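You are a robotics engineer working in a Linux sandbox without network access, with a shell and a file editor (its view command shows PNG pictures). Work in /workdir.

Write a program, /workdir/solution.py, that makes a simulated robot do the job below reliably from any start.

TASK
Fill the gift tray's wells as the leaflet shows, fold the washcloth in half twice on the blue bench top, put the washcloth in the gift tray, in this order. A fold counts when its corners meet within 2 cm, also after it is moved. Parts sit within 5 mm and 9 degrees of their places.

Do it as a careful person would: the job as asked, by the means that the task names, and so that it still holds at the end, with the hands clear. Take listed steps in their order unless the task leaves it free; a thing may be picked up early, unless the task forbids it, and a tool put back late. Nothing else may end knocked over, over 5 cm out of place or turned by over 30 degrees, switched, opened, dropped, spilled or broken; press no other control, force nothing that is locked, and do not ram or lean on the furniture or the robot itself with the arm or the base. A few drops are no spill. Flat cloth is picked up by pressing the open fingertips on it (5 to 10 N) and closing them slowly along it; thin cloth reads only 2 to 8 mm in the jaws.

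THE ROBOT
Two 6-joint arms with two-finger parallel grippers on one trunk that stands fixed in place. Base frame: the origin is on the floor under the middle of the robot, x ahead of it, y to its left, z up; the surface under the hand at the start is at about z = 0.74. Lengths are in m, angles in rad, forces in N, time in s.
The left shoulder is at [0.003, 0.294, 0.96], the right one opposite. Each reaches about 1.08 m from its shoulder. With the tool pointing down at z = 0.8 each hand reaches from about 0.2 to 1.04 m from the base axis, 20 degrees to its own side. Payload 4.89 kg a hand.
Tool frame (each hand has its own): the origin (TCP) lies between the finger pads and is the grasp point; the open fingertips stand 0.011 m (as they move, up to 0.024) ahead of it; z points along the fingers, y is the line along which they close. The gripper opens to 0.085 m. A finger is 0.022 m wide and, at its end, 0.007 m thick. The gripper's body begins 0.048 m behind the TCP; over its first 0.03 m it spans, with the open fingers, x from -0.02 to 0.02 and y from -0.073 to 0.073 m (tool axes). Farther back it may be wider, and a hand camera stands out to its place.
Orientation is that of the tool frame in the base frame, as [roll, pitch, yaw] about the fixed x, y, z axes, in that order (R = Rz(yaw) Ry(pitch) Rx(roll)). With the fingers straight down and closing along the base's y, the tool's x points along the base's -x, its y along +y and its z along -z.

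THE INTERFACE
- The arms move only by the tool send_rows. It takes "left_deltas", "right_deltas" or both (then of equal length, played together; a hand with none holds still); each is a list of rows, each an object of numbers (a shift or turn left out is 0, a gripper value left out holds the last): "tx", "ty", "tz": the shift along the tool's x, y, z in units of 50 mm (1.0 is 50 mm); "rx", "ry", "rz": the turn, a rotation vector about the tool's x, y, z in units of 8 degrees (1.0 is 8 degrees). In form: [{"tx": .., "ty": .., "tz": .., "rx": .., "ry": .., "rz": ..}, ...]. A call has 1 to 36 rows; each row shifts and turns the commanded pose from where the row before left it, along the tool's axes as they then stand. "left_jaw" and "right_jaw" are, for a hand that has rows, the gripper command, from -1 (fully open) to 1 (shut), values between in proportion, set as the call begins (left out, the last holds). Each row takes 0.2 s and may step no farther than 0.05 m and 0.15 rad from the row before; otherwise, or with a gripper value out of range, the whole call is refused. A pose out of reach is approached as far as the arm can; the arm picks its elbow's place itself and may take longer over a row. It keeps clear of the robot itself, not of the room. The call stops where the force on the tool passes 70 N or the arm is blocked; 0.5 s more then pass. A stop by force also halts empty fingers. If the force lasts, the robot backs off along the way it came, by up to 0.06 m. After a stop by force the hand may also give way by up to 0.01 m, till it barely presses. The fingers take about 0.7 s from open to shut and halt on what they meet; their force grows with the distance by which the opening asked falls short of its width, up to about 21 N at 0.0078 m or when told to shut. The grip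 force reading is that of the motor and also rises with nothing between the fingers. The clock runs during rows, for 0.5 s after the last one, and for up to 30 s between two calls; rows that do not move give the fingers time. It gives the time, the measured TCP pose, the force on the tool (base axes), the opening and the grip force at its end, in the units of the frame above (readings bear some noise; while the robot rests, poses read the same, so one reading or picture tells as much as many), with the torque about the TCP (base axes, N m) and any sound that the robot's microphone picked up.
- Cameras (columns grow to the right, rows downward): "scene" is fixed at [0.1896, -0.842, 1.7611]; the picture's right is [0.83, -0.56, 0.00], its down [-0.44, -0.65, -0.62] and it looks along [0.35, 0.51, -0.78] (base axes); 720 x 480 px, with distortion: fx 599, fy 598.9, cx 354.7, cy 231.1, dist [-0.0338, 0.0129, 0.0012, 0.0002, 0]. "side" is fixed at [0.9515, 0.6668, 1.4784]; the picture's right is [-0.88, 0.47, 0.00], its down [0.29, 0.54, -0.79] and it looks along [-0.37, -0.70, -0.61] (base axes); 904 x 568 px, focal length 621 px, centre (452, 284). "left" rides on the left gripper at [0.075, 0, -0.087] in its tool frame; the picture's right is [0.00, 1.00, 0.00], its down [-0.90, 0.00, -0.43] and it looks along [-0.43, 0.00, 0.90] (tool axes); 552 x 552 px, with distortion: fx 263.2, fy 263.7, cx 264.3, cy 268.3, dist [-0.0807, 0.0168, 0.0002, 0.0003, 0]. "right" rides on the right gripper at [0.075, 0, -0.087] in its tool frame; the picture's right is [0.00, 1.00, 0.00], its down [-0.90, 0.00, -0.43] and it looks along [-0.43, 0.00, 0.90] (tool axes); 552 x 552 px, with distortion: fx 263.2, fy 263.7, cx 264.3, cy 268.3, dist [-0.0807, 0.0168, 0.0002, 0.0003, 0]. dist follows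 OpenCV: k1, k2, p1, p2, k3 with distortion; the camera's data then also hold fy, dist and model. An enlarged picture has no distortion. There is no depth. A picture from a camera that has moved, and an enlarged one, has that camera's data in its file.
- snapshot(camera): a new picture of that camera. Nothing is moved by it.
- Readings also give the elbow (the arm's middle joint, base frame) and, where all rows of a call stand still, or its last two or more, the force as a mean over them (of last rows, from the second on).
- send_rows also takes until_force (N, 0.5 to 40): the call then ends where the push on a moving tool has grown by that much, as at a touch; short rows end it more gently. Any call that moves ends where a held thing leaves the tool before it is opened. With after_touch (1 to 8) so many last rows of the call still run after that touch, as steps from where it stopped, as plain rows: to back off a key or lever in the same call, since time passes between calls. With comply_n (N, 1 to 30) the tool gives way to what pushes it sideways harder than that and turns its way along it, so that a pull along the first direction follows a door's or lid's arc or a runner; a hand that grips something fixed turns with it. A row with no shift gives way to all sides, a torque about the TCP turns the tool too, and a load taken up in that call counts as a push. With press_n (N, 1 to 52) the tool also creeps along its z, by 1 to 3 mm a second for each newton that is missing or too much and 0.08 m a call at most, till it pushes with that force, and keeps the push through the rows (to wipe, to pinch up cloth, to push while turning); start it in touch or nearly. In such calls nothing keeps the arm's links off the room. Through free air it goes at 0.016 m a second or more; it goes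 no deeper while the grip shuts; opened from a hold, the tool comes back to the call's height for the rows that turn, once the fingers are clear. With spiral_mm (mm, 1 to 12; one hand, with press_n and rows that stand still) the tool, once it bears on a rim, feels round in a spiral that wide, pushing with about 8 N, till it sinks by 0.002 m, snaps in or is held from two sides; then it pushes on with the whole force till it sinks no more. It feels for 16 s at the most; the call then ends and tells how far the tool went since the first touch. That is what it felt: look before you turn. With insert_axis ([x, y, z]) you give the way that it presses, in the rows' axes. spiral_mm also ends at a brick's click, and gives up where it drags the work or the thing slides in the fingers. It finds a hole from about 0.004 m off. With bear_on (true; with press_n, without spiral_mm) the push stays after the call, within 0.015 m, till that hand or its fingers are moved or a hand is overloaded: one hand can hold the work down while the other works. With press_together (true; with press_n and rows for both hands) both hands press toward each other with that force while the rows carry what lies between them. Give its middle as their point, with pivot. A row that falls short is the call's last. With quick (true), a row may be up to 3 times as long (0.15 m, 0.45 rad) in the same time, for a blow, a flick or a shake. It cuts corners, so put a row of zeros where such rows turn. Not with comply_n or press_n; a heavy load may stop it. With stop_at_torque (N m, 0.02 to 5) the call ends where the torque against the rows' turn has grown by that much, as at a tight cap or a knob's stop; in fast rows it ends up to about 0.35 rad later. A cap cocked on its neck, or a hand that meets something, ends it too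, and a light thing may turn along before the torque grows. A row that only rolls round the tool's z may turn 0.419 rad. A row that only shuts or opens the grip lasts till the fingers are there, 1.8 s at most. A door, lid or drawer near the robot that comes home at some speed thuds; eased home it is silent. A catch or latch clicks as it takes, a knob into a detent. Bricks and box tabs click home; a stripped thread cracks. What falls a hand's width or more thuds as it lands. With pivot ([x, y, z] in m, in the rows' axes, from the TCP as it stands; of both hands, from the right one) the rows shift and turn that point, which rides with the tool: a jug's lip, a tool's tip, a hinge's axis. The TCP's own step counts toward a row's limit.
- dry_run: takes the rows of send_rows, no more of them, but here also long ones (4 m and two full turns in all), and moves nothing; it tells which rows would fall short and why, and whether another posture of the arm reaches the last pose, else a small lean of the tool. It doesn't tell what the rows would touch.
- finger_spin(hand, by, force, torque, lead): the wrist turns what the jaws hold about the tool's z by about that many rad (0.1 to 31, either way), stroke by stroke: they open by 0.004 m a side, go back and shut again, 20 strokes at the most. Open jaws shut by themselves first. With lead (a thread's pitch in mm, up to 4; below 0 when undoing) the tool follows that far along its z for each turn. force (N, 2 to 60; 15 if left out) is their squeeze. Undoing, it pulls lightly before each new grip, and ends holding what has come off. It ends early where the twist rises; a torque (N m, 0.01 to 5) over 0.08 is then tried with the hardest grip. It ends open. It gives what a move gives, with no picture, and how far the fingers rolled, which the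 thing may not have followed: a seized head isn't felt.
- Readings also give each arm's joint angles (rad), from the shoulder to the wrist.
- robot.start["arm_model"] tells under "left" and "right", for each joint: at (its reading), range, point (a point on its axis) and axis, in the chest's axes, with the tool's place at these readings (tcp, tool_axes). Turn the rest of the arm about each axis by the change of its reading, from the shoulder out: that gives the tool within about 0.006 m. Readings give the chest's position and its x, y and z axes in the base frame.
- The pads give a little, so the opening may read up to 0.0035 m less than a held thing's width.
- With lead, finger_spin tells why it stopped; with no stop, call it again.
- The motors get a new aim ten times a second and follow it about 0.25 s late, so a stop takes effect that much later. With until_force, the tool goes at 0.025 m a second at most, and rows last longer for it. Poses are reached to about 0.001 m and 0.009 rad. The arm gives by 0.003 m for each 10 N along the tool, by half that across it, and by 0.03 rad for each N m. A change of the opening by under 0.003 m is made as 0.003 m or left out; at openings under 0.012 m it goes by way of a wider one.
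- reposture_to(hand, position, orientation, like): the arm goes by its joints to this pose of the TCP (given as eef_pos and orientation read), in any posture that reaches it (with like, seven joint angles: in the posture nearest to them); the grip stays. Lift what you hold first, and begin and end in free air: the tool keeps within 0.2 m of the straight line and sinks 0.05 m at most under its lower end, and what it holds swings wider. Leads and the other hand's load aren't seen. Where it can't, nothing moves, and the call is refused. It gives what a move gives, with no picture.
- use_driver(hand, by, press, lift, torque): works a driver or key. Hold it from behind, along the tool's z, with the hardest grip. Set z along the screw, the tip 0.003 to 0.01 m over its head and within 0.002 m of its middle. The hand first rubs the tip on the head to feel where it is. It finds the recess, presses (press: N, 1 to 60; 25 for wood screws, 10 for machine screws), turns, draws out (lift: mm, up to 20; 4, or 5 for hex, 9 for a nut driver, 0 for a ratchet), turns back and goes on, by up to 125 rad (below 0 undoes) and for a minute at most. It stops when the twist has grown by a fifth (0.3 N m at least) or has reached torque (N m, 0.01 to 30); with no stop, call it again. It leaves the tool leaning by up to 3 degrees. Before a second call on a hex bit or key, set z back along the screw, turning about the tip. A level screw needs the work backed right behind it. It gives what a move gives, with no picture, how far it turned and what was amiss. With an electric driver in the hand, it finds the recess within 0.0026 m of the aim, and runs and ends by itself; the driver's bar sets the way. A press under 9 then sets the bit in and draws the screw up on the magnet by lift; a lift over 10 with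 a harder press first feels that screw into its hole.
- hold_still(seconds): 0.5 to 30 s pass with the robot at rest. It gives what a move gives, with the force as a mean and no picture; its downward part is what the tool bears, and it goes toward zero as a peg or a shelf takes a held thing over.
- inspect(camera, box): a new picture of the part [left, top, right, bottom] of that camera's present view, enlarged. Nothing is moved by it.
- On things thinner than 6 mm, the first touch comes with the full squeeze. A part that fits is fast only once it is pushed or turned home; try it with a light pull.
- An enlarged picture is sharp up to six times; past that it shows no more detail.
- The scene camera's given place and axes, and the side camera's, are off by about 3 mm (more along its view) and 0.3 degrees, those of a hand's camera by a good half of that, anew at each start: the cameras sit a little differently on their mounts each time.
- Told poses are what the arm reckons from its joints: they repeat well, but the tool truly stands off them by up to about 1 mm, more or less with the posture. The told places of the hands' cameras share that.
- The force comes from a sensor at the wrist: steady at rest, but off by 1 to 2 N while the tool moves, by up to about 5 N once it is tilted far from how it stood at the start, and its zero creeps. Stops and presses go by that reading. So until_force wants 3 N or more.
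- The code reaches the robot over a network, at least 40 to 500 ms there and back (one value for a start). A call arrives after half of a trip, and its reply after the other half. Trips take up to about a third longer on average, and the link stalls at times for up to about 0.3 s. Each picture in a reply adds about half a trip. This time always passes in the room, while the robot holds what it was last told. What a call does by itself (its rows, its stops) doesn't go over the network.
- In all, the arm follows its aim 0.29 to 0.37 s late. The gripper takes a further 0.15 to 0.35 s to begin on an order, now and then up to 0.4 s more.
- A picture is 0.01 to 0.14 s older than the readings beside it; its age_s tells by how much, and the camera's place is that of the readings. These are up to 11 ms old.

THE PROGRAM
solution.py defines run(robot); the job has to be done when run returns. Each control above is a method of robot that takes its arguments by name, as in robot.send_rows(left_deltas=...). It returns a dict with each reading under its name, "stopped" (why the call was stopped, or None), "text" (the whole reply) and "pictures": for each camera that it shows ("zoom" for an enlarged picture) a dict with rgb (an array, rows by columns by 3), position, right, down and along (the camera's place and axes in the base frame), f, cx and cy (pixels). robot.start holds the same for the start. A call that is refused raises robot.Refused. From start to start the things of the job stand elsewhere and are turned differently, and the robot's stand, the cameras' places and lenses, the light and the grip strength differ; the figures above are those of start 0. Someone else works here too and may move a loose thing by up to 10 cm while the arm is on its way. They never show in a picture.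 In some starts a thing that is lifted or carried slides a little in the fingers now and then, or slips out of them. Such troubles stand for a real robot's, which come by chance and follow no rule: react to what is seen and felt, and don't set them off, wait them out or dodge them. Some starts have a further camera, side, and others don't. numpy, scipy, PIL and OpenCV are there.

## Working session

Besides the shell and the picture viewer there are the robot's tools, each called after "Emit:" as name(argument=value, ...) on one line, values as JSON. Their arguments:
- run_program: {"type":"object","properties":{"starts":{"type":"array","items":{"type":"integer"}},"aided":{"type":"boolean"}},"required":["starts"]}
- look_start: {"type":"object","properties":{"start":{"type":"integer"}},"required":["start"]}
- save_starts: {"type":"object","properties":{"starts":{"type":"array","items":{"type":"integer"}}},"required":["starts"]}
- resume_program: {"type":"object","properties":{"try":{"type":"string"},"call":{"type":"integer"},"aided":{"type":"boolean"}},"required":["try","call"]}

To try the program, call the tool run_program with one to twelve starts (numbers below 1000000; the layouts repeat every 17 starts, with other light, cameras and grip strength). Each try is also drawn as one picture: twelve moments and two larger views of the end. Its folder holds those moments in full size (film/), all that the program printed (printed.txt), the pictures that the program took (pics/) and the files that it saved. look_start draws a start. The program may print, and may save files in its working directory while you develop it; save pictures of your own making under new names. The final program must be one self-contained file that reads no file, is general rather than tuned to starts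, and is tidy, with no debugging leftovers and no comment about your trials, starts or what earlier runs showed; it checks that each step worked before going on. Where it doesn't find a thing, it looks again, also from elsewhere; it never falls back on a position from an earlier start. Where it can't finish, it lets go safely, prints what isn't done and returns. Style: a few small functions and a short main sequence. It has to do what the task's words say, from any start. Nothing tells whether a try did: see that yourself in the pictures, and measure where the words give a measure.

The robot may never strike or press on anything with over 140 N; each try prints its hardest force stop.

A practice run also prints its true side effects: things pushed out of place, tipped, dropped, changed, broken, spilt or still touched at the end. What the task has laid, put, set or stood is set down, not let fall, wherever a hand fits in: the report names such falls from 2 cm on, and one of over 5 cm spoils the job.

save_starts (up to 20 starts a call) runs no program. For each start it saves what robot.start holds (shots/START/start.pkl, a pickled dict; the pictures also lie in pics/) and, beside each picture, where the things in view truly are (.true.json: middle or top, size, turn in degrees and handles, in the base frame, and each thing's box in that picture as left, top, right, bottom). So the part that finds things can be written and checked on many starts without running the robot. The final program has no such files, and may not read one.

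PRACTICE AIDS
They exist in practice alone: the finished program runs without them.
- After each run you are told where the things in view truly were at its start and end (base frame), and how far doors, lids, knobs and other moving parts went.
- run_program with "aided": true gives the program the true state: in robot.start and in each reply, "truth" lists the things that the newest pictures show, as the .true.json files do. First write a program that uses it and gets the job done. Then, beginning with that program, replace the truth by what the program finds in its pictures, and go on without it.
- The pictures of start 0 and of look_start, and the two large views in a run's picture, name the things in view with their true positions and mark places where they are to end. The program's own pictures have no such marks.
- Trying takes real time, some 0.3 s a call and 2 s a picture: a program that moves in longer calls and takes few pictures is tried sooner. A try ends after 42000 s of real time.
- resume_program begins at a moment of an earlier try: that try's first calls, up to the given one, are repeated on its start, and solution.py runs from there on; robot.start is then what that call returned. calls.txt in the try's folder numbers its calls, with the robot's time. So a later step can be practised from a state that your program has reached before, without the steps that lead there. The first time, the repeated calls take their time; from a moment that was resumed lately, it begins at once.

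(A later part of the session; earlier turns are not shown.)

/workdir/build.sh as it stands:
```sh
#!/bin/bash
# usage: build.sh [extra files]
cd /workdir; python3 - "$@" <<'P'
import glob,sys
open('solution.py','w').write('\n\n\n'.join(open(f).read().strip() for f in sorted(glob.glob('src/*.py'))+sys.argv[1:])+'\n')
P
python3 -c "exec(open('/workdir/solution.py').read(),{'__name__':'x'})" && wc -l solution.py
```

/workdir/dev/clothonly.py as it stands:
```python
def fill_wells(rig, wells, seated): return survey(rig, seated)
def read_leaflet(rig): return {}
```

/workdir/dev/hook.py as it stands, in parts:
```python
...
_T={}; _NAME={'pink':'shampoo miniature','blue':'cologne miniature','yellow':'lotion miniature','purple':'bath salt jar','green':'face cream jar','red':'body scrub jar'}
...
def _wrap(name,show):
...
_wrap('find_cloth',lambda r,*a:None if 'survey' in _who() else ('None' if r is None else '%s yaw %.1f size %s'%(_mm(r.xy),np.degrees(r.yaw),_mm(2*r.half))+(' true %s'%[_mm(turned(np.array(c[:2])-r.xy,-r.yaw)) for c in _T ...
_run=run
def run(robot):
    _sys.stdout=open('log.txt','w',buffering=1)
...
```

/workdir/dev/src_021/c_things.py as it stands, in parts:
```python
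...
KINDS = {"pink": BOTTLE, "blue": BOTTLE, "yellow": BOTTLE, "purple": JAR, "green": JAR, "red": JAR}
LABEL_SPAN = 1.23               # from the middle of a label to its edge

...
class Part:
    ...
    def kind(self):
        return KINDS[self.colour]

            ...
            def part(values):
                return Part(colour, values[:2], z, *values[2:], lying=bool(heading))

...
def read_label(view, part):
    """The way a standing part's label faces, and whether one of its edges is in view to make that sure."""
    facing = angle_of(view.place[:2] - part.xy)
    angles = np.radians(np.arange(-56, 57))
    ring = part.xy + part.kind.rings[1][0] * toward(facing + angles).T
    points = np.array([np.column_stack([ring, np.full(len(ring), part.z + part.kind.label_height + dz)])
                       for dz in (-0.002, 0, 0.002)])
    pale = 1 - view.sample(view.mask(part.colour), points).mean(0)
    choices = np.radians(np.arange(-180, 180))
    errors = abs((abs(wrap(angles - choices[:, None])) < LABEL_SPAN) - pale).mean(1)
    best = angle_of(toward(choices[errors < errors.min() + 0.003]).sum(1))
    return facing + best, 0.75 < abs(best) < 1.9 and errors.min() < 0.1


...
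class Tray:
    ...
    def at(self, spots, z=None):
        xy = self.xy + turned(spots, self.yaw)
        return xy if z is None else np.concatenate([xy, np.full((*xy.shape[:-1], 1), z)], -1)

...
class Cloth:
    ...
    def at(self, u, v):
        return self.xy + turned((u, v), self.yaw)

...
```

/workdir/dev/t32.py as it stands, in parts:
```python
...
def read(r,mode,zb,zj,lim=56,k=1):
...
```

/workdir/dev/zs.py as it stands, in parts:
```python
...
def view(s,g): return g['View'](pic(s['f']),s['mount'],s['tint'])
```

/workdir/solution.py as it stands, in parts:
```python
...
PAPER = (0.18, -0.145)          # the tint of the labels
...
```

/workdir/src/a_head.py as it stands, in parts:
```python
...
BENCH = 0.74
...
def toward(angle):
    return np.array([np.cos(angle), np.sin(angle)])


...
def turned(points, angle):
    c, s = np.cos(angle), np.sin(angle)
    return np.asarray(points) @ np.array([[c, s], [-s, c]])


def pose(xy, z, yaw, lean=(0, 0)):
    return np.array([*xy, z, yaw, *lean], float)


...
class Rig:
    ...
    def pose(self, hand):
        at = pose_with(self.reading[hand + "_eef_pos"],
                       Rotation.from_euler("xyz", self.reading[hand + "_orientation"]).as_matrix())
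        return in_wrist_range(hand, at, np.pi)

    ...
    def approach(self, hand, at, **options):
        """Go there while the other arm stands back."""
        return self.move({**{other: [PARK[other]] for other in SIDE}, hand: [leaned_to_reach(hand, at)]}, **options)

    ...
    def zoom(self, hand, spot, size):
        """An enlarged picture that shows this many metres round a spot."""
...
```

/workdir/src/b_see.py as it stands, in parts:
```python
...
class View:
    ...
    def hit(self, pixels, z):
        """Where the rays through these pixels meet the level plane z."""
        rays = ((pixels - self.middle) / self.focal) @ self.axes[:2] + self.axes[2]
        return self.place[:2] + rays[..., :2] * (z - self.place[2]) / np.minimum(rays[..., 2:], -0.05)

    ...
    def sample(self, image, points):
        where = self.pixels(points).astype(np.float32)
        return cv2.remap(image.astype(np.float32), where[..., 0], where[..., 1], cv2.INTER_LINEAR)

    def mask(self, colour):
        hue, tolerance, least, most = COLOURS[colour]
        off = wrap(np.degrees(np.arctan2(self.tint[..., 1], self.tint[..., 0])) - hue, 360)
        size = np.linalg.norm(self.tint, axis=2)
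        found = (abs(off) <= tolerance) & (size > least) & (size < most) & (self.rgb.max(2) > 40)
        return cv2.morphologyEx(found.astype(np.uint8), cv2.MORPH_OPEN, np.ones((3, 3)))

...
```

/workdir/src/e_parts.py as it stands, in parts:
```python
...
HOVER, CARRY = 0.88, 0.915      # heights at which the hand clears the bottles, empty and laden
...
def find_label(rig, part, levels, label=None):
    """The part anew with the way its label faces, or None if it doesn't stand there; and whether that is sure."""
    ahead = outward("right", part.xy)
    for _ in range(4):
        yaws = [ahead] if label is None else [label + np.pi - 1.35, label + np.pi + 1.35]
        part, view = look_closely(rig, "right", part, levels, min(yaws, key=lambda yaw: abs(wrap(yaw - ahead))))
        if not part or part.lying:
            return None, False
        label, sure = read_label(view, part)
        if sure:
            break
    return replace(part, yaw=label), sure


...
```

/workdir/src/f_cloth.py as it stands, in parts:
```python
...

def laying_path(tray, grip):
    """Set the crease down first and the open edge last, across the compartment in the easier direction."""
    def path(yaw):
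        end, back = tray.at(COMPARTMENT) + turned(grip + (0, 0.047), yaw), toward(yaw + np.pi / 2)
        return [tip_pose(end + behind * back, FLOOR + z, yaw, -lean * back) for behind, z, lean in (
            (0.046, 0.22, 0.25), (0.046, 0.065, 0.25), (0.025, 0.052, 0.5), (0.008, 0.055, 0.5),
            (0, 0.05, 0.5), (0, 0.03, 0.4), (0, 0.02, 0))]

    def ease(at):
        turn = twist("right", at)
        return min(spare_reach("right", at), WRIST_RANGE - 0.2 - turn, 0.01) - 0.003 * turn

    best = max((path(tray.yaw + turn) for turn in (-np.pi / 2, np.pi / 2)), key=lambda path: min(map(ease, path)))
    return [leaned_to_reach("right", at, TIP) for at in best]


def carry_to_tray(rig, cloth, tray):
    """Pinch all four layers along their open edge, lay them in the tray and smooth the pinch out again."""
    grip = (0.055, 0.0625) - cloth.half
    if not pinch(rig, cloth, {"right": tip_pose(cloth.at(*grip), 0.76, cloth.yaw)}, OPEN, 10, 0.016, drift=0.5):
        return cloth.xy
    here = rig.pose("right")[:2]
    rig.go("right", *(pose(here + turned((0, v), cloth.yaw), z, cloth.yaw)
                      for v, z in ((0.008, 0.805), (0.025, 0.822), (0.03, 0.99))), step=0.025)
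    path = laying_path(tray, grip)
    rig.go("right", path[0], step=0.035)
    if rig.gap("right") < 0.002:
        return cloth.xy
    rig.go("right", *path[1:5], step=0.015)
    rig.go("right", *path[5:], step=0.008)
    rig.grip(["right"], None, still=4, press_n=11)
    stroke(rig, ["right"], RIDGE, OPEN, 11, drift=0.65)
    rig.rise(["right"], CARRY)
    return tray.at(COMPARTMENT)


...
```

```bash
cd /workdir && python3 - <<'E'
p='src/c_things.py'; s=open(p).read()
a=s.index('    points = np.array([np.column_stack([ring'); b=s.index('    choices = np.radians')
s=s[:a]+'''    heights = [BARE_HEIGHT, *(part.kind.label_height + np.array([-0.002, 0, 0.002]))]
    tint = view.sample(view.tint, np.array([np.column_stack([ring, np.full(len(ring), part.z + z)]) for z in heights]))
    pale = (np.linalg.norm(tint[1:] - PAPER, axis=2) < np.linalg.norm(tint[1:] - tint[0], axis=2)).mean(0)
'''+s[b:]
s=s.replace('''LABEL_SPAN = 1.23 ''','''BARE_HEIGHT = 0.036             # where both kinds show their own colour
LABEL_SPAN = 1.23 ''').replace("np.arange(-56, 57)","np.arange(-54, 55)")
open(p,'w').write(s)
p='src/e_parts.py'; s=open(p).read()
s=s.replace("label + np.pi - 1.35, label + np.pi + 1.35","label + np.pi - 1.1, label + np.pi + 1.1")
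open(p,'w').write(s)
E
cat dev/f2.py; python3 dev/f2.py 025_start2019 021_start2019 025_start2009 025_start2021 025_start2018 025_start2015 024_start2835; python3 dev/ct.py 025 x | grep 2019
```

```text
import sys,re,ast,numpy as np
for d in sys.argv[1:]:
    L=open('/workdir/runs/%s/log.txt'%d).read().split('\n'); print('==',d); ref=None
    for i,l in enumerate(L):
        m=re.match(r'> find_cloth (\[.*?\]) yaw (\S+) size (\[.*?\])',l)
        if m and ref is None or m and not seen: ref=np.array(ast.literal_eval(m[1])),np.radians(float(m[2])); last=l; seen=False
        if 'fold_to_the_right' in l and 'snapshot' not in l:
            if not seen: print(last[:170]); seen=True
            m=re.search(r'/(\w+) (\d+) .*r (\[.*?\]) g(\S+) F(\[.*?\])',l); c=next(x for x in L[i:i+4] if x.startswith('     cloth'))
            C=np.array(ast.literal_eval(c[11:c.index(']]')+2]),float); R=np.array([[np.cos(ref[1]),-np.sin(ref[1])],[np.sin(ref[1]),np.cos(ref[1])]])
            p=np.array(ast.literal_eval(m[3]))*1e3
            f=lambda q:'%d,%d,%d'%(*np.round((q[:2]-ref[0])@R),q[2]-740)
            print(m[1],f(p),'g',m[4],m[5],'|',' '.join(f(C[k]) for k in (1,2,3,0)),'top',c.split()[-3])
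== 025_start2019
> find_cloth [607.1, -136.1] yaw 12.1 size [133.3, 278.1] true [[-67.5, 143.4], [-69.0, -135.5], [-65.6, -138.3], [-73.1, 136.4]]
touch_down -17,112,175 g 49.9 [0, 0, 0] | -69,-135,3 -66,-138,18 -73,136,15 -68,143,3 top 0.758
touch_down -16,111,36 g 49.9 [0, 0, 0] | -69,-135,3 -66,-138,18 -73,136,15 -68,143,3 top 0.758
touch_down -16,110,26 g 50.4 [-1, 0, 9] | -69,-135,3 -66,-138,18 -73,136,14 -68,143,4 top 0.758
stroke -15,111,28 g 36.4 [1, 2, 10] | -70,-128,3 -67,-132,18 -68,141,17 -62,144,6 top 0.76
stroke -15,110,29 g 23.6 [-1, 0, 13] | -71,-122,3 -68,-125,18 -63,142,23 -58,140,10 top 0.765
stroke -16,110,29 g 13.2 [0, 0, 9] | -73,-113,3 -70,-116,18 -59,142,24 -57,131,11 top 0.774
stroke -16,110,29 g 8.4 [2, -1, 9] | -73,-113,3 -70,-116,18 -59,137,26 -55,131,13 top 0.774
swing_over -20,-50,65 g 7.9 [0, 1, 0] | -74,-114,3 -69,-117,18 -64,-24,73 -61,-26,58 top 0.813
swing_over -20,-93,45 g 7.9 [0, 1, 1] | -71,-127,3 -68,-130,18 -64,-69,55 -61,-68,41 top 0.795
swing_over -20,-93,45 g 50.4 [0, 1, 0] | -71,-127,3 -70,-129,16 -65,-135,45 -64,-119,43 top 0.791
swing_over -21,-138,171 g 50.4 [0, 0, 0] | -71,-127,3 -72,-130,9 -68,-145,13 -67,-129,23 top 0.773
== 021_start2019
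> find_cloth [607.4, -137.7] yaw 12.3 size [132.9, 278.7] true [[-68.4, 143.6], [-69.7, -134.6], [-65.7, -139.5], [-71.9, 137.1]]
touch_down -17,112,176 g 49.9 [0, 0, 0] | -70,-135,3 -66,-140,18 -72,137,15 -68,144,4 top 0.758
touch_down -16,111,36 g 49.9 [0, 0, 0] | -70,-135,3 -66,-140,18 -72,137,15 -68,144,4 top 0.758
touch_down -16,111,26 g 50.4 [-2, -1, 9] | -70,-135,3 -66,-140,18 -72,138,15 -68,144,4 top 0.758
pinch -15,112,28 g 34.0 [1, 0, 10] | -72,-126,3 -68,-131,18 -65,143,17 -61,146,6 top 0.76
pinch -16,111,30 g 16.8 [-1, 1, 10] | -76,-111,3 -72,-116,18 -59,147,13 -45,146,4 top 0.765
pinch -16,111,30 g 9.2 [0, -2, 10] | -76,-111,3 -71,-115,18 -55,146,12 -41,144,3 top 0.767
swing_over -19,-54,63 g 8.4 [0, 1, 0] | -76,-111,3 -72,-116,17 -67,-20,53 -66,-17,40 top 0.806
swing_over -20,-95,45 g 8.4 [0, 1, 0] | -76,-120,3 -74,-124,15 -67,-60,41 -66,-56,30 top 0.793
swing_over -20,-96,45 g 49.6 [0, 1, 0] | -76,-120,3 -74,-124,14 -72,-135,37 -73,-123,37 top 0.789
swing_over -19,-143,170 g 49.6 [0, 0, 0] | -76,-120,3 -75,-124,9 -74,-141,13 -75,-127,23 top 0.772
== 025_start2009
> find_cloth [682.1, -3.0] yaw 1.3 size [133.3, 280.0] true [[-66.8, 143.6], [-69.2, -135.5], [-65.4, -140.6], [-70.9, 135.6]]
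touch_down -16,112,174 g 50.2 [1, 0, 0] | -69,-135,3 -65,-141,16 -71,136,15 -67,144,4 top 0.756
touch_down -17,113,35 g 50.2 [1, -1, 0] | -69,-135,3 -65,-141,16 -71,136,15 -67,144,4 top 0.756
touch_down -17,113,26 g 50.5 [0, -2, 10] | -69,-135,3 -66,-141,16 -71,136,15 -67,143,4 top 0.756
stroke -16,112,27 g 38.4 [2, -2, 10] | -71,-129,3 -67,-135,16 -67,140,17 -62,143,6 top 0.758
stroke -16,113,28 g 24.7 [1, -3, 12] | -72,-121,3 -68,-126,16 -61,140,27 -57,144,12 top 0.768
stroke -16,113,29 g 13.7 [2, -3, 10] | -73,-115,3 -70,-121,16 -60,139,25 -56,143,13 top 0.769
stroke -17,114,29 g 8.4 [3, 1, 11] | -73,-115,3 -70,-120,16 -60,140,22 -55,143,11 top 0.766
swing_over -21,-51,63 g 7.2 [1, 1, -1] | -73,-115,3 -69,-121,16 -69,-26,64 -68,-18,48 top 0.805
swing_over -20,-92,45 g 7.2 [1, 1, 0] | -68,-136,3 -64,-142,16 -67,-70,50 -67,-60,35 top 0.792
swing_over -19,-93,45 g 49.8 [0, 0, -1] | -68,-135,3 -64,-142,15 -67,-131,41 -69,-118,39 top 0.785
swing_over -21,-139,171 g 49.8 [1, 0, 0] | -68,-135,3 -66,-142,12 -69,-138,19 -70,-124,24 top 0.768
== 025_start2021
> find_cloth [706.4, -37.0] yaw 12.0 size [134.0, 280.6] true [[-64.4, 145.6], [-69.7, -133.4], [-66.1, -140.3], [-72.6, 136.1]]
touch_down -17,113,174 g 50.0 [0, 0, 1] | -70,-133,3 -66,-140,17 -73,136,15 -65,146,3 top 0.758
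touch_down -16,112,36 g 50.0 [0, 0, 1] | -70,-133,3 -66,-140,17 -73,136,15 -65,146,3 top 0.758
touch_down -16,112,26 g 50.0 [-1, -1, 8] | -70,-133,3 -66,-140,17 -73,136,14 -65,145,4 top 0.758
stroke -15,112,28 g 36.5 [0, -1, 11] | -71,-126,3 -68,-133,17 -67,141,16 -58,146,5 top 0.759
stroke -16,112,29 g 24.9 [3, 0, 11] | -72,-120,3 -68,-127,17 -62,142,25 -55,144,11 top 0.767
stroke -17,113,29 g 13.1 [0, 1, 13] | -73,-115,3 -69,-122,17 -60,145,22 -53,145,8 top 0.767
stroke -17,113,29 g 8.4 [0, 0, 11] | -73,-115,3 -69,-120,17 -58,146,17 -53,144,6 top 0.765
swing_over -21,-52,65 g 7.2 [0, 0, 1] | -73,-115,3 -69,-121,17 -65,-16,60 -62,-13,46 top 0.804
swing_over -20,-93,44 g 7.2 [0, 0, 1] | -70,-131,3 -66,-137,16 -67,-59,43 -63,-55,31 top 0.796
swing_over -21,-93,44 g 50.3 [0, 0, 0] | -69,-132,3 -67,-138,16 -70,-130,40 -68,-117,39 top 0.785
swing_over -21,-139,171 g 50.3 [0, 0, 1] | -70,-133,3 -68,-139,12 -72,-138,18 -70,-123,25 top 0.768
== 025_start2018
> find_cloth [650.5, -37.0] yaw 13.4 size [134.3, 281.2] true [[-64.9, 144.0], [-70.7, -134.3], [-65.3, -141.7], [-72.5, 133.5]]
touch_down -16,112,174 g 50.4 [0, 0, 0] | -71,-134,3 -65,-142,18 -73,133,15 -65,144,3 top 0.758
touch_down -17,112,36 g 50.4 [0, 0, 0] | -71,-134,3 -65,-142,18 -73,133,15 -65,144,3 top 0.758
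touch_down -17,112,25 g 52.0 [-2, -1, 10] | -71,-134,3 -65,-142,18 -73,133,14 -64,144,3 top 0.758
stroke -16,112,27 g 37.2 [1, -2, 10] | -71,-129,3 -67,-136,18 -67,137,17 -59,144,6 top 0.759
stroke -16,112,28 g 26.0 [2, -3, 12] | -72,-122,3 -67,-129,18 -61,141,22 -55,144,9 top 0.763
stroke -17,112,28 g 14.9 [3, -3, 12] | -73,-116,3 -68,-123,18 -61,141,22 -54,143,8 top 0.765
stroke -17,112,29 g 11.6 [2, -1, 10] | -73,-115,3 -69,-122,18 -61,139,24 -53,143,9 top 0.767
swing_over -20,-50,63 g 10.8 [0, 0, 0] | -73,-116,3 -68,-124,18 -71,-27,61 -61,-12,47 top 0.803
swing_over -21,-94,44 g 10.8 [0, -1, 0] | -72,-124,3 -68,-131,17 -71,-72,46 -61,-55,36 top 0.798
swing_over -21,-94,44 g 50.4 [0, -1, 0] | -72,-125,3 -68,-132,17 -71,-125,33 -67,-117,38 top 0.782
swing_over -21,-140,171 g 50.8 [0, 0, -1] | -72,-125,3 -70,-132,12 -74,-129,18 -69,-121,25 top 0.769
== 025_start2015
> find_cloth [656.4, -36.1] yaw 13.1 size [134.3, 281.1] true [[-64.0, 145.5], [-71.5, -133.1], [-66.1, -140.5], [-72.6, 135.2]]
touch_down -17,113,175 g 50.6 [0, 0, 0] | -71,-133,3 -66,-141,18 -73,135,15 -64,145,3 top 0.758
touch_down -16,112,35 g 49.9 [-1, 0, 0] | -71,-133,3 -66,-141,18 -73,135,15 -64,145,3 top 0.758
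touch_down -16,113,26 g 49.9 [-1, -2, 10] | -71,-133,3 -67,-139,18 -73,135,13 -63,144,4 top 0.758
stroke -15,112,27 g 36.8 [-1, 0, 11] | -72,-127,3 -68,-134,18 -67,139,17 -57,145,5 top 0.761
stroke -16,112,29 g 25.0 [1, -3, 11] | -72,-121,3 -67,-128,18 -62,141,22 -54,143,8 top 0.764
stroke -16,113,29 g 14.1 [1, -2, 11] | -73,-114,3 -69,-121,18 -61,138,25 -55,142,10 top 0.767
stroke -16,113,29 g 11.2 [0, 0, 11] | -73,-113,3 -69,-120,18 -60,139,25 -53,143,9 top 0.766
swing_over -21,-51,64 g 9.3 [0, 0, -1] | -73,-114,3 -69,-121,18 -72,-27,61 -64,-16,48 top 0.801
swing_over -20,-94,45 g 9.3 [0, 0, -1] | -72,-125,3 -67,-132,17 -71,-72,46 -64,-59,34 top 0.792
swing_over -20,-94,45 g 49.9 [0, 0, -1] | -72,-126,3 -68,-132,17 -72,-126,35 -68,-117,39 top 0.782
swing_over -22,-140,171 g 49.9 [0, 0, -1] | -71,-126,3 -69,-133,12 -74,-132,18 -69,-121,25 top 0.769
== 024_start2835
> find_cloth [607.5, -135.5] yaw 11.9 size [134.3, 281.0] true [[-67.3, 143.6], [-70.9, -134.7], [-65.1, -141.0], [-74.0, 135.8]]
touch_down -18,113,176 g 50.3 [1, 0, 0] | -71,-135,3 -65,-141,18 -74,136,15 -67,143,3 top 0.758
touch_down -17,113,36 g 50.3 [0, 0, 1] | -71,-135,3 -65,-141,18 -74,136,15 -67,143,3 top 0.758
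touch_down -17,113,26 g 50.7 [-1, 0, 8] | -71,-135,3 -66,-141,18 -73,135,15 -67,143,4 top 0.758
pinch -16,112,28 g 32.0 [0, -2, 11] | -72,-126,3 -67,-132,18 -65,140,21 -60,143,8 top 0.762
pinch -16,112,29 g 17.3 [1, -2, 10] | -73,-117,3 -69,-124,18 -61,140,25 -57,143,10 top 0.768
pinch -16,113,29 g 8.8 [1, 0, 9] | -74,-116,3 -69,-122,18 -60,141,23 -55,142,9 top 0.767
swing_over -20,-52,63 g 8.5 [0, 2, 1] | -74,-116,3 -69,-123,18 -69,-25,62 -65,-17,48 top 0.802
swing_over -20,-93,45 g 8.5 [0, 1, 3] | -72,-130,3 -67,-137,17 -69,-68,48 -66,-59,35 top 0.795
swing_over -20,-93,45 g 49.6 [0, 1, 2] | -72,-130,3 -67,-137,17 -71,-128,39 -69,-117,39 top 0.784
swing_over -22,-141,171 g 49.6 [1, 1, 0] | -72,-130,3 -69,-136,12 -73,-135,18 -70,-123,24 top 0.768
2019 v10 [19.2] | g85 0,-2 2,-18 4,-2 t73 S18 | g19 0,-6 2,-22 7,-15 t92 S23 | g18 -1,-9 -1,-19 6,-21 t S22 | g18 -2,-9 2,-20 5,-14 t98 S20 | g18 -5,-5 0,-16 1,-8 t29 S17 | g18 -6,-2 4,-15 -1,-6 t04 S16 | g18 -6,-2 4,-16 0,-6 t04 S17 | g30 -7,-2 0,-20 -2,-9 t02 S20 | g40 -8,-2 -7,-20 -5,-13 t01 S22 | g52 -9,-2 -11,-20 -9,-11 t02 S24 | g63 -10,-4 -11,-20 -10,-10 t04 S24 | g75 -13,-5 -14,-20 -12,-9 t04 S25 | g85 -12,-5 -13,-21 -11,-10 t04 S26 | g85 -2,-27 1,-46 4,-40 t S46 ["the washcloth's folds have shif"]
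```

```bash
cd /workdir && python3 - <<'E'
p='src/f_cloth.py'; s=open(p).read()
s=s.replace('''def laying_path(tray, grip):''','''def lowest_layer(rig, cloth):
    """How far the lowest layer ends short of the open edge of the outline, as seen aslant."""
    edge, left = cloth.at(-0.02, -cloth.half[1]), toward(cloth.yaw + np.pi / 2)
    rig.approach("right", pose(edge - 0.15 * left, HOVER, cloth.yaw + np.pi / 2, 0.6 * left))
    view = rig.zoom("right", np.array([*edge, BENCH]), 0.06)
    back = (view.hit(np.argwhere(view.mask("cloth"))[:, ::-1], BENCH) - edge) @ left
    return np.clip(np.percentile(back, 0.5), 0, 0.02) if len(back) else 0.005


def laying_path(tray, grip):''')
s=s.replace("    grip = (0.055, 0.0625) - cloth.half\n","    grip = (0.055, 0.0575 + lowest_layer(rig, cloth)) - cloth.half\n")
open(p,'w').write(s)
s=open('dev/hook.py').read()
s=s.replace("_run=run\n","""_wrap('lowest_layer',lambda r,rig,c:'%.1f'%(r*1e3)+(' true %s'%[round(1e3*float(turned(np.array(q[:2])-c.xy,-c.yaw)[1]+c.half[1]),1) for q in np.array(_T['washcloth']['own_corners'])[[1,2,3,0]]] if _T else ''))
_run=run
""")
open('dev/hook.py','w').write(s)
E
./build.sh dev/clothonly.py dev/hook.py; grep -n 'snapshot\|inspect' runs/025_start2019/log.txt | tail -8; tail -50 runs/025_start2019/calls.txt | cut -c1-60 | head -22
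```

```text
1111 solution.py
458:  288 snapshot fold_twice/fold_toward_robot/pinch/touch_down
479:  298 snapshot fold_twice/measure_cloth
485:  301 snapshot fold_twice/fold_to_the_right/pinch/touch_down
508:  312 snapshot fold_twice/measure_cloth
512:  314 snapshot put_in_tray/survey
513:  315 snapshot put_in_tray/survey
519:  318 snapshot put_in_tray/carry_to_tray/pinch/touch_down
564:  340 snapshot put_in_tray/measure_cloth
293 630.6 s send_rows
294 632.5 s send_rows
295 634.1 s send_rows
296 636.3 s send_rows
297 640.5 s send_rows
298 640.8 s snapshot
299 642.8 s send_rows
300 644.6 s send_rows
301 644.9 s snapshot
302 646.9 s send_rows
303 648.8 s send_rows
304 650.8 s send_rows
305 652.8 s send_rows
306 654.8 s send_rows
307 657.8 s send_rows
308 659.5 s send_rows
309 661.1 s send_rows
310 663.1 s send_rows
311 665.0 s send_rows
312 665.3 s snapshot
313 667.9 s send_rows
314 668.2 s snapshot
```

Emit:
run_program(starts=[2019,2857,2858,2860,2861,2863,2864,2866,2867,2869,2870,2872], aided=true)

```text
start 2019: the program ran to its end; ended at 140 s after 73 calls; force stops 0; side effects: none; picture: runs/026_start2019/film.png
truly, at the start (base frame, m): gift tray middle [0.752, -0.518, 0.756], turned -168.0 degrees; shampoo miniature middle [0.747, 0.211, 0.784], turned -40.0 degrees; cologne miniature middle [0.855, 0.144, 0.784], turned 28.0 degrees; lotion miniature middle [0.675, 0.137, 0.784], turned 100.0 degrees; bath salt jar middle [0.574, 0.087, 0.766], turned -29.0 degrees; face cream jar middle [0.629, 0.209, 0.766], turned 112.0 degrees; body scrub jar middle [0.543, 0.257, 0.766], turned -51.0 degrees; washcloth middle [0.66, -0.12, 0.743], its own corners [[0.496, -0.015, 0.743], [0.554, -0.284, 0.743], [0.826, -0.227, 0.743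], [0.769, 0.045, 0.744]], 100% lying open; blue bench top top [0.78, -0.15, 0.74], turned 90.0 degrees; gift tray top [0.739, -0.457, 0.745], turned -168.0 degrees
truly, at the end (base frame, m): gift tray middle [0.752, -0.518, 0.756], turned -168.0 degrees; shampoo miniature middle [0.747, 0.211, 0.784], turned -40.0 degrees; cologne miniature middle [0.855, 0.144, 0.784], turned 28.0 degrees; lotion miniature middle [0.675, 0.137, 0.784], turned 100.0 degrees; bath salt jar middle [0.574, 0.087, 0.766], turned -29.0 degrees; face cream jar middle [0.629, 0.209, 0.766], turned 112.0 degrees; body scrub jar middle [0.543, 0.257, 0.766], turned -51.0 degrees; washcloth middle [0.748, -0.451, 0.758], its own corners [[0.68, -0.4, 0.767], [0.672, -0.408, 0.748], [0.671, -0.405, 0.755], [0.666, -0.404, 0.761]], 25% lying open; blue bench top top [0.78, -0.15, 0.74], turned 90.0 degrees; gift tray top [0.739, -0.457, 0.745], turned -168.0 degrees

start 2857: the program ran to its end; ended at 127 s after 73 calls; force stops 0; side effects: none; picture: runs/026_start2857/film.png
truly, at the start (base frame, m): gift tray middle [0.78, -0.505, 0.756], turned -100.0 degrees; shampoo miniature middle [0.709, 0.177, 0.784], turned 104.0 degrees; cologne miniature middle [0.691, 0.349, 0.784], turned -42.0 degrees; lotion miniature middle [0.584, 0.061, 0.784], turned -156.0 degrees; bath salt jar middle [0.656, 0.1, 0.766], turned -91.0 degrees; face cream jar middle [0.538, 0.153, 0.766], turned -90.0 degrees; body scrub jar middle [0.904, 0.225, 0.766], turned 43.0 degrees; washcloth middle [0.71, -0.12, 0.743], its own corners [[0.546, -0.015, 0.743], [0.604, -0.284, 0.743], [0.876, -0.227, 0.743], [0.819, 0.045, 0.744]], 100% lying open; blue bench top top [0.83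, -0.15, 0.74], turned 90.0 degrees; gift tray top [0.719, -0.494, 0.745], turned -100.0 degrees
truly, at the end (base frame, m): gift tray middle [0.78, -0.505, 0.756], turned -100.0 degrees; shampoo miniature middle [0.709, 0.177, 0.784], turned 104.0 degrees; cologne miniature middle [0.691, 0.349, 0.784], turned -42.0 degrees; lotion miniature middle [0.584, 0.061, 0.784], turned -156.0 degrees; bath salt jar middle [0.656, 0.1, 0.766], turned -91.0 degrees; face cream jar middle [0.538, 0.153, 0.766], turned -90.0 degrees; body scrub jar middle [0.904, 0.225, 0.766], turned 43.0 degrees; washcloth middle [0.72, -0.49, 0.757], its own corners [[0.647, -0.532, 0.77], [0.645, -0.543, 0.748], [0.645, -0.543, 0.757], [0.641, -0.544, 0.763]], 26% lying open; blue bench top top [0.83, -0.15, 0.74], turned 90.0 degrees; gift tray top [0.719, -0.494, 0.745], turned -100.0 degrees

start 2858: the program ran to its end; ended at 149 s after 81 calls; force stops 0; side effects: none; picture: runs/026_start2858/film.png
truly, at the start (base frame, m): gift tray middle [0.778, -0.476, 0.756], turned 66.0 degrees; shampoo miniature middle [0.955, 0.212, 0.784], turned 68.0 degrees; cologne miniature middle [0.854, 0.271, 0.784], turned -150.0 degrees; lotion miniature middle [0.699, 0.347, 0.784], turned -135.0 degrees; bath salt jar middle [0.549, 0.309, 0.766], turned 131.0 degrees; face cream jar middle [0.774, 0.167, 0.766], turned 0.0 degrees; body scrub jar middle [0.627, 0.411, 0.766], turned -1.0 degrees; washcloth middle [0.773, -0.045, 0.743], its own corners [[0.606, 0.054, 0.743], [0.673, -0.212, 0.743], [0.943, -0.146, 0.743], [0.876, 0.124, 0.744]], 100% lying open; blue bench top top [0.83, -0.05, 0.74], turned 90.0 degrees; gift tray top [0.836, -0.501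, 0.745], turned 66.0 degrees
truly, at the end (base frame, m): gift tray middle [0.778, -0.476, 0.756], turned 66.0 degrees; shampoo miniature middle [0.955, 0.212, 0.784], turned 68.0 degrees; cologne miniature middle [0.854, 0.271, 0.784], turned -150.0 degrees; lotion miniature middle [0.699, 0.347, 0.784], turned -135.0 degrees; bath salt jar middle [0.549, 0.309, 0.766], turned 131.0 degrees; face cream jar middle [0.774, 0.167, 0.766], turned 0.0 degrees; body scrub jar middle [0.627, 0.411, 0.766], turned -1.0 degrees; washcloth middle [0.832, -0.498, 0.758], its own corners [[0.75, -0.527, 0.77], [0.751, -0.533, 0.748], [0.751, -0.54, 0.756], [0.745, -0.542, 0.762]], 26% lying open; blue bench top top [0.83, -0.05, 0.74], turned 90.0 degrees; gift tray top [0.836, -0.501, 0.745], turned 66.0 degrees

start 2860: the program ran to its end; ended at 132 s after 73 calls; force stops 0; side effects: none; picture: runs/026_start2860/film.png
truly, at the start (base frame, m): gift tray middle [0.746, -0.436, 0.756], turned -83.0 degrees; shampoo miniature middle [0.529, 0.299, 0.784], turned -137.0 degrees; cologne miniature middle [0.714, 0.324, 0.784], turned 45.0 degrees; lotion miniature middle [0.57, 0.429, 0.784], turned -84.0 degrees; bath salt jar middle [0.608, 0.308, 0.766], turned -20.0 degrees; face cream jar middle [0.708, 0.516, 0.766], turned -34.0 degrees; body scrub jar middle [0.58, 0.492, 0.766], turned -85.0 degrees; washcloth middle [0.697, 0.028, 0.743], its own corners [[0.564, 0.17, 0.743], [0.554, -0.105, 0.743], [0.831, -0.116, 0.743], [0.843, 0.161, 0.744]], 100% lying open; blue bench top top [0.83, 0.05, 0.74], turned 90.0 degrees; gift tray top [0.684, -0.443, 0.745], turned -83.0 degrees
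truly, at the end (base frame, m): gift tray middle [0.746, -0.436, 0.756], turned -83.0 degrees; shampoo miniature middle [0.529, 0.299, 0.784], turned -137.0 degrees; cologne miniature middle [0.714, 0.324, 0.784], turned 45.0 degrees; lotion miniature middle [0.57, 0.429, 0.784], turned -84.0 degrees; bath salt jar middle [0.608, 0.308, 0.766], turned -20.0 degrees; face cream jar middle [0.708, 0.516, 0.766], turned -34.0 degrees; body scrub jar middle [0.58, 0.492, 0.766], turned -85.0 degrees; washcloth middle [0.681, -0.446, 0.758], its own corners [[0.627, -0.509, 0.769], [0.628, -0.517, 0.748], [0.627, -0.518, 0.756], [0.628, -0.523, 0.763]], 25% lying open; blue bench top top [0.83, 0.05, 0.74], turned 90.0 degrees; gift tray top [0.684, -0.443, 0.745], turned -83.0 degrees

start 2861: the program ran to its end; ended at 142 s after 81 calls; force stops 0; side effects: none; picture: runs/026_start2861/film.png
truly, at the start (base frame, m): gift tray middle [0.721, -0.317, 0.756], turned 160.0 degrees; shampoo miniature middle [0.721, 0.446, 0.784], turned -158.0 degrees; cologne miniature middle [0.555, 0.502, 0.784], turned 98.0 degrees; lotion miniature middle [0.519, 0.376, 0.784], turned 71.0 degrees; bath salt jar middle [0.761, 0.519, 0.766], turned 39.0 degrees; face cream jar middle [0.777, 0.375, 0.766], turned -28.0 degrees; body scrub jar middle [0.667, 0.299, 0.766], turned -84.0 degrees; washcloth middle [0.731, 0.076, 0.743], its own corners [[0.584, 0.204, 0.743], [0.603, -0.071, 0.743], [0.88, -0.053, 0.743], [0.862, 0.224, 0.744]], 100% lying open; blue bench top top [0.83, 0.05, 0.74], turned 90.0 degrees; gift tray top [0.742, -0.258, 0.745], turned 160.0 degrees
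truly, at the end (base frame, m): gift tray middle [0.721, -0.317, 0.756], turned 160.0 degrees; shampoo miniature middle [0.721, 0.446, 0.784], turned -158.0 degrees; cologne miniature middle [0.555, 0.502, 0.784], turned 98.0 degrees; lotion miniature middle [0.519, 0.376, 0.784], turned 71.0 degrees; bath salt jar middle [0.761, 0.519, 0.766], turned 39.0 degrees; face cream jar middle [0.777, 0.375, 0.766], turned -28.0 degrees; body scrub jar middle [0.667, 0.299, 0.766], turned -84.0 degrees; washcloth middle [0.74, -0.266, 0.76], its own corners [[0.774, -0.34, 0.769], [0.779, -0.347, 0.748], [0.786, -0.345, 0.756], [0.788, -0.345, 0.763]], 24% lying open; blue bench top top [0.83, 0.05, 0.74], turned 90.0 degrees; gift tray top [0.742, -0.258, 0.745], turned 160.0 degrees

start 2863: the program ran to its end; ended at 143 s after 81 calls; force stops 0; side effects: none; picture: runs/026_start2863/film.png
truly, at the start (base frame, m): gift tray middle [0.835, -0.302, 0.756], turned 77.0 degrees; shampoo miniature middle [0.804, 0.331, 0.784], turned -96.0 degrees; cologne miniature middle [0.844, 0.239, 0.784], turned -106.0 degrees; lotion miniature middle [0.661, 0.295, 0.784], turned -179.0 degrees; bath salt jar middle [0.688, 0.369, 0.766], turned -107.0 degrees; face cream jar middle [0.723, 0.512, 0.766], turned -85.0 degrees; body scrub jar middle [0.694, 0.439, 0.766], turned 29.0 degrees; washcloth middle [0.825, 0.083, 0.743], its own corners [[0.669, 0.199, 0.743], [0.71, -0.073, 0.743], [0.984, -0.033, 0.743], [0.942, 0.242, 0.744]], 100% lying open; blue bench top top [0.93, 0.0, 0.74], turned 90.0 degrees; gift tray top [0.896, -0.316, 0.745], turned 77.0 degrees
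truly, at the end (base frame, m): gift tray middle [0.835, -0.302, 0.756], turned 77.0 degrees; shampoo miniature middle [0.804, 0.331, 0.784], turned -96.0 degrees; cologne miniature middle [0.844, 0.239, 0.784], turned -106.0 degrees; lotion miniature middle [0.661, 0.295, 0.784], turned -179.0 degrees; bath salt jar middle [0.688, 0.369, 0.766], turned -107.0 degrees; face cream jar middle [0.723, 0.512, 0.766], turned -85.0 degrees; body scrub jar middle [0.694, 0.439, 0.766], turned 29.0 degrees; washcloth middle [0.894, -0.313, 0.757], its own corners [[0.819, -0.353, 0.769], [0.818, -0.365, 0.748], [0.818, -0.365, 0.756], [0.814, -0.368, 0.763]], 26% lying open; blue bench top top [0.93, 0.0, 0.74], turned 90.0 degrees; gift tray top [0.896, -0.316, 0.745], turned 77.0 degrees

start 2864: the program ran to its end; ended at 147 s after 81 calls; force stops 0; side effects: none; picture: runs/026_start2864/film.png
truly, at the start (base frame, m): gift tray middle [0.706, -0.44, 0.756], turned -43.0 degrees; shampoo miniature middle [0.738, 0.401, 0.784], turned 89.0 degrees; cologne miniature middle [0.535, 0.064, 0.784], turned 117.0 degrees; lotion miniature middle [0.666, 0.13, 0.784], turned -119.0 degrees; bath salt jar middle [0.575, 0.144, 0.766], turned -24.0 degrees; face cream jar middle [0.71, 0.213, 0.766], turned 80.0 degrees; body scrub jar middle [0.568, 0.243, 0.766], turned -158.0 degrees; washcloth middle [0.711, -0.096, 0.743], its own corners [[0.534, -0.012, 0.743], [0.626, -0.271, 0.743], [0.888, -0.181, 0.743], [0.797, 0.082, 0.744]], 100% lying open; blue bench top top [0.83, -0.1, 0.74], turned 90.0 degrees; gift tray top [0.664, -0.485, 0.745], turned -43.0 degrees; leaflet middle [1.047, 0.001, 0.873], turned -85.0 degrees
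truly, at the end (base frame, m): gift tray middle [0.706, -0.44, 0.756], turned -43.0 degrees; shampoo miniature middle [0.738, 0.401, 0.784], turned 89.0 degrees; cologne miniature middle [0.535, 0.064, 0.784], turned 117.0 degrees; lotion miniature middle [0.666, 0.13, 0.784], turned -119.0 degrees; bath salt jar middle [0.575, 0.144, 0.766], turned -24.0 degrees; face cream jar middle [0.71, 0.213, 0.766], turned 80.0 degrees; body scrub jar middle [0.568, 0.243, 0.766], turned -158.0 degrees; washcloth middle [0.657, -0.488, 0.757], its own corners [[0.655, -0.572, 0.77], [0.666, -0.582, 0.748], [0.67, -0.58, 0.758], [0.666, -0.581, 0.763]], 25% lying open; blue bench top top [0.83, -0.1, 0.74], turned 90.0 degrees; gift tray top [0.664, -0.485, 0.745], turned -43.0 degrees

start 2866: the program ran to its end; ended at 141 s after 81 calls; force stops 0; side effects: none; picture: runs/026_start2866/film.png
truly, at the start (base frame, m): gift tray middle [0.587, -0.38, 0.756], turned -8.0 degrees; shampoo miniature middle [0.877, 0.334, 0.784], turned -30.0 degrees; cologne miniature middle [0.728, 0.356, 0.784], turned -122.0 degrees; lotion miniature middle [0.518, 0.384, 0.784], turned 87.0 degrees; bath salt jar middle [0.816, 0.424, 0.766], turned -155.0 degrees; face cream jar middle [0.683, 0.495, 0.766], turned 22.0 degrees; body scrub jar middle [0.673, 0.247, 0.766], turned -43.0 degrees; washcloth middle [0.598, -0.007, 0.743], its own corners [[0.433, 0.096, 0.743], [0.495, -0.172, 0.743], [0.766, -0.111, 0.743], [0.704, 0.16, 0.744]], 100% lying open; blue bench top top [0.73, 0.0, 0.74], turned 90.0 degrees; gift tray top [0.578, -0.442, 0.745], turned -8.0 degrees; leaflet middle [0.883, 0.018, 0.873], turned -89.0 degrees
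truly, at the end (base frame, m): gift tray middle [0.587, -0.38, 0.756], turned -8.0 degrees; shampoo miniature middle [0.877, 0.334, 0.784], turned -30.0 degrees; cologne miniature middle [0.728, 0.356, 0.784], turned -122.0 degrees; lotion miniature middle [0.518, 0.384, 0.784], turned 87.0 degrees; bath salt jar middle [0.816, 0.424, 0.766], turned -155.0 degrees; face cream jar middle [0.683, 0.495, 0.766], turned 22.0 degrees; body scrub jar middle [0.673, 0.247, 0.766], turned -43.0 degrees; washcloth middle [0.581, -0.439, 0.757], its own corners [[0.53, -0.372, 0.771], [0.519, -0.371, 0.748], [0.519, -0.368, 0.756], [0.517, -0.364, 0.763]], 26% lying open; blue bench top top [0.73, 0.0, 0.74], turned 90.0 degrees; gift tray top [0.578, -0.442, 0.745], turned -8.0 degrees

start 2867: the program ran to its end; ended at 134 s after 73 calls; force stops 0; side effects: none; picture: runs/026_start2867/film.png
truly, at the start (base frame, m): gift tray middle [0.814, -0.359, 0.756], turned -53.0 degrees; shampoo miniature middle [0.696, 0.26, 0.784], turned -87.0 degrees; cologne miniature middle [0.802, 0.494, 0.784], turned 107.0 degrees; lotion miniature middle [0.642, 0.313, 0.784], turned 68.0 degrees; bath salt jar middle [0.851, 0.314, 0.766], turned -19.0 degrees; face cream jar middle [0.774, 0.28, 0.766], turned 162.0 degrees; body scrub jar middle [0.886, 0.389, 0.766], turned 17.0 degrees; washcloth middle [0.713, 0.058, 0.743], its own corners [[0.559, 0.177, 0.743], [0.593, -0.096, 0.743], [0.869, -0.063, 0.743], [0.836, 0.213, 0.744]], 100% lying open; blue bench top top [0.88, 0.05, 0.74], turned 90.0 degrees; gift tray top [0.765, -0.397, 0.745], turned -53.0 degrees
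truly, at the end (base frame, m): gift tray middle [0.814, -0.359, 0.756], turned -53.0 degrees; shampoo miniature middle [0.696, 0.26, 0.784], turned -87.0 degrees; cologne miniature middle [0.802, 0.494, 0.784], turned 107.0 degrees; lotion miniature middle [0.642, 0.313, 0.784], turned 68.0 degrees; bath salt jar middle [0.851, 0.314, 0.766], turned -19.0 degrees; face cream jar middle [0.774, 0.28, 0.766], turned 162.0 degrees; body scrub jar middle [0.886, 0.389, 0.766], turned 17.0 degrees; washcloth middle [0.762, -0.4, 0.76], its own corners [[0.751, -0.481, 0.766], [0.754, -0.487, 0.748], [0.757, -0.489, 0.756], [0.758, -0.493, 0.762]], 24% lying open; blue bench top top [0.88, 0.05, 0.74], turned 90.0 degrees; gift tray top [0.765, -0.397, 0.745], turned -53.0 degrees

start 2869: the program ran to its end; ended at 145 s after 73 calls; force stops 0; side effects: none; picture: runs/026_start2869/film.png
truly, at the start (base frame, m): gift tray middle [0.752, -0.518, 0.756], turned -168.0 degrees; shampoo miniature middle [0.747, 0.211, 0.784], turned -40.0 degrees; cologne miniature middle [0.855, 0.144, 0.784], turned 28.0 degrees; lotion miniature middle [0.675, 0.137, 0.784], turned 100.0 degrees; bath salt jar middle [0.574, 0.087, 0.766], turned -29.0 degrees; face cream jar middle [0.629, 0.209, 0.766], turned 112.0 degrees; body scrub jar middle [0.543, 0.257, 0.766], turned -51.0 degrees; washcloth middle [0.66, -0.12, 0.743], its own corners [[0.496, -0.015, 0.743], [0.554, -0.284, 0.743], [0.826, -0.227, 0.743], [0.769, 0.045, 0.744]], 100% lying open; blue bench top top [0.78, -0.15, 0.74], turned 90.0 degrees; gift tray top [0.739, -0.457, 0.745], turned -168.0 degrees
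truly, at the end (base frame, m): gift tray middle [0.752, -0.518, 0.756], turned -168.0 degrees; shampoo miniature middle [0.747, 0.211, 0.784], turned -40.0 degrees; cologne miniature middle [0.855, 0.144, 0.784], turned 28.0 degrees; lotion miniature middle [0.675, 0.137, 0.784], turned 100.0 degrees; bath salt jar middle [0.574, 0.087, 0.766], turned -29.0 degrees; face cream jar middle [0.629, 0.209, 0.766], turned 112.0 degrees; body scrub jar middle [0.543, 0.257, 0.766], turned -51.0 degrees; washcloth middle [0.744, -0.455, 0.757], its own corners [[0.672, -0.405, 0.771], [0.664, -0.41, 0.748], [0.661, -0.41, 0.757], [0.66, -0.405, 0.763]], 26% lying open; blue bench top top [0.78, -0.15, 0.74], turned 90.0 degrees; gift tray top [0.739, -0.457, 0.745], turned -168.0 degrees

start 2870: the program ran to its end; ended at 161 s after 73 calls; force stops 0; side effects: none; picture: runs/026_start2870/film.png
truly, at the start (base frame, m): gift tray middle [0.76, -0.404, 0.756], turned 143.0 degrees; shampoo miniature middle [0.617, 0.393, 0.784], turned 83.0 degrees; cologne miniature middle [0.852, 0.345, 0.784], turned -88.0 degrees; lotion miniature middle [0.958, 0.147, 0.784], turned -55.0 degrees; bath salt jar middle [0.785, 0.179, 0.766], turned 62.0 degrees; face cream jar middle [0.62, 0.162, 0.766], turned 1.0 degrees; body scrub jar middle [0.644, 0.26, 0.766], turned 108.0 degrees; washcloth middle [0.712, -0.013, 0.743], its own corners [[0.549, 0.093, 0.743], [0.606, -0.176, 0.743], [0.878, -0.12, 0.743], [0.821, 0.152, 0.744]], 100% lying open; blue bench top top [0.88, -0.05, 0.74], turned 90.0 degrees; gift tray top [0.798, -0.354, 0.745], turned 143.0 degrees
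truly, at the end (base frame, m): gift tray middle [0.76, -0.404, 0.756], turned 143.0 degrees; shampoo miniature middle [0.617, 0.393, 0.784], turned 83.0 degrees; cologne miniature middle [0.852, 0.345, 0.784], turned -88.0 degrees; lotion miniature middle [0.958, 0.147, 0.784], turned -55.0 degrees; bath salt jar middle [0.785, 0.179, 0.766], turned 62.0 degrees; face cream jar middle [0.62, 0.162, 0.766], turned 1.0 degrees; body scrub jar middle [0.644, 0.26, 0.766], turned 108.0 degrees; washcloth middle [0.793, -0.357, 0.757], its own corners [[0.806, -0.439, 0.771], [0.807, -0.449, 0.748], [0.812, -0.45, 0.757], [0.811, -0.451, 0.762]], 26% lying open; blue bench top top [0.88, -0.05, 0.74], turned 90.0 degrees; gift tray top [0.798, -0.354, 0.745], turned 143.0 degrees

start 2872: the program ran to its end; ended at 153 s after 81 calls; force stops 0; side effects: none; picture: runs/026_start2872/film.png
truly, at the start (base frame, m): gift tray middle [0.788, -0.347, 0.756], turned -49.0 degrees; shampoo miniature middle [0.78, 0.277, 0.784], turned 165.0 degrees; cologne miniature middle [0.588, 0.336, 0.784], turned -143.0 degrees; lotion miniature middle [0.608, 0.485, 0.784], turned 52.0 degrees; bath salt jar middle [0.699, 0.426, 0.766], turned 80.0 degrees; face cream jar middle [0.792, 0.413, 0.766], turned 43.0 degrees; body scrub jar middle [0.903, 0.329, 0.766], turned -131.0 degrees; washcloth middle [0.784, 0.036, 0.743], its own corners [[0.621, 0.142, 0.743], [0.678, -0.127, 0.743], [0.95, -0.071, 0.743], [0.893, 0.201, 0.744]], 100% lying open; blue bench top top [0.88, 0.05, 0.74], turned 90.0 degrees; gift tray top [0.741, -0.388, 0.745], turned -49.0 degrees
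truly, at the end (base frame, m): gift tray middle [0.788, -0.347, 0.756], turned -49.0 degrees; shampoo miniature middle [0.78, 0.277, 0.784], turned 165.0 degrees; cologne miniature middle [0.588, 0.336, 0.784], turned -143.0 degrees; lotion miniature middle [0.608, 0.485, 0.784], turned 52.0 degrees; bath salt jar middle [0.699, 0.426, 0.766], turned 80.0 degrees; face cream jar middle [0.792, 0.413, 0.766], turned 43.0 degrees; body scrub jar middle [0.903, 0.329, 0.766], turned -131.0 degrees; washcloth middle [0.729, -0.384, 0.759], its own corners [[0.717, -0.466, 0.766], [0.727, -0.476, 0.748], [0.725, -0.474, 0.756], [0.727, -0.478, 0.763]], 26% lying open; blue bench top top [0.88, 0.05, 0.74], turned 90.0 degrees; gift tray top [0.741, -0.388, 0.745], turned -49.0 degrees
```

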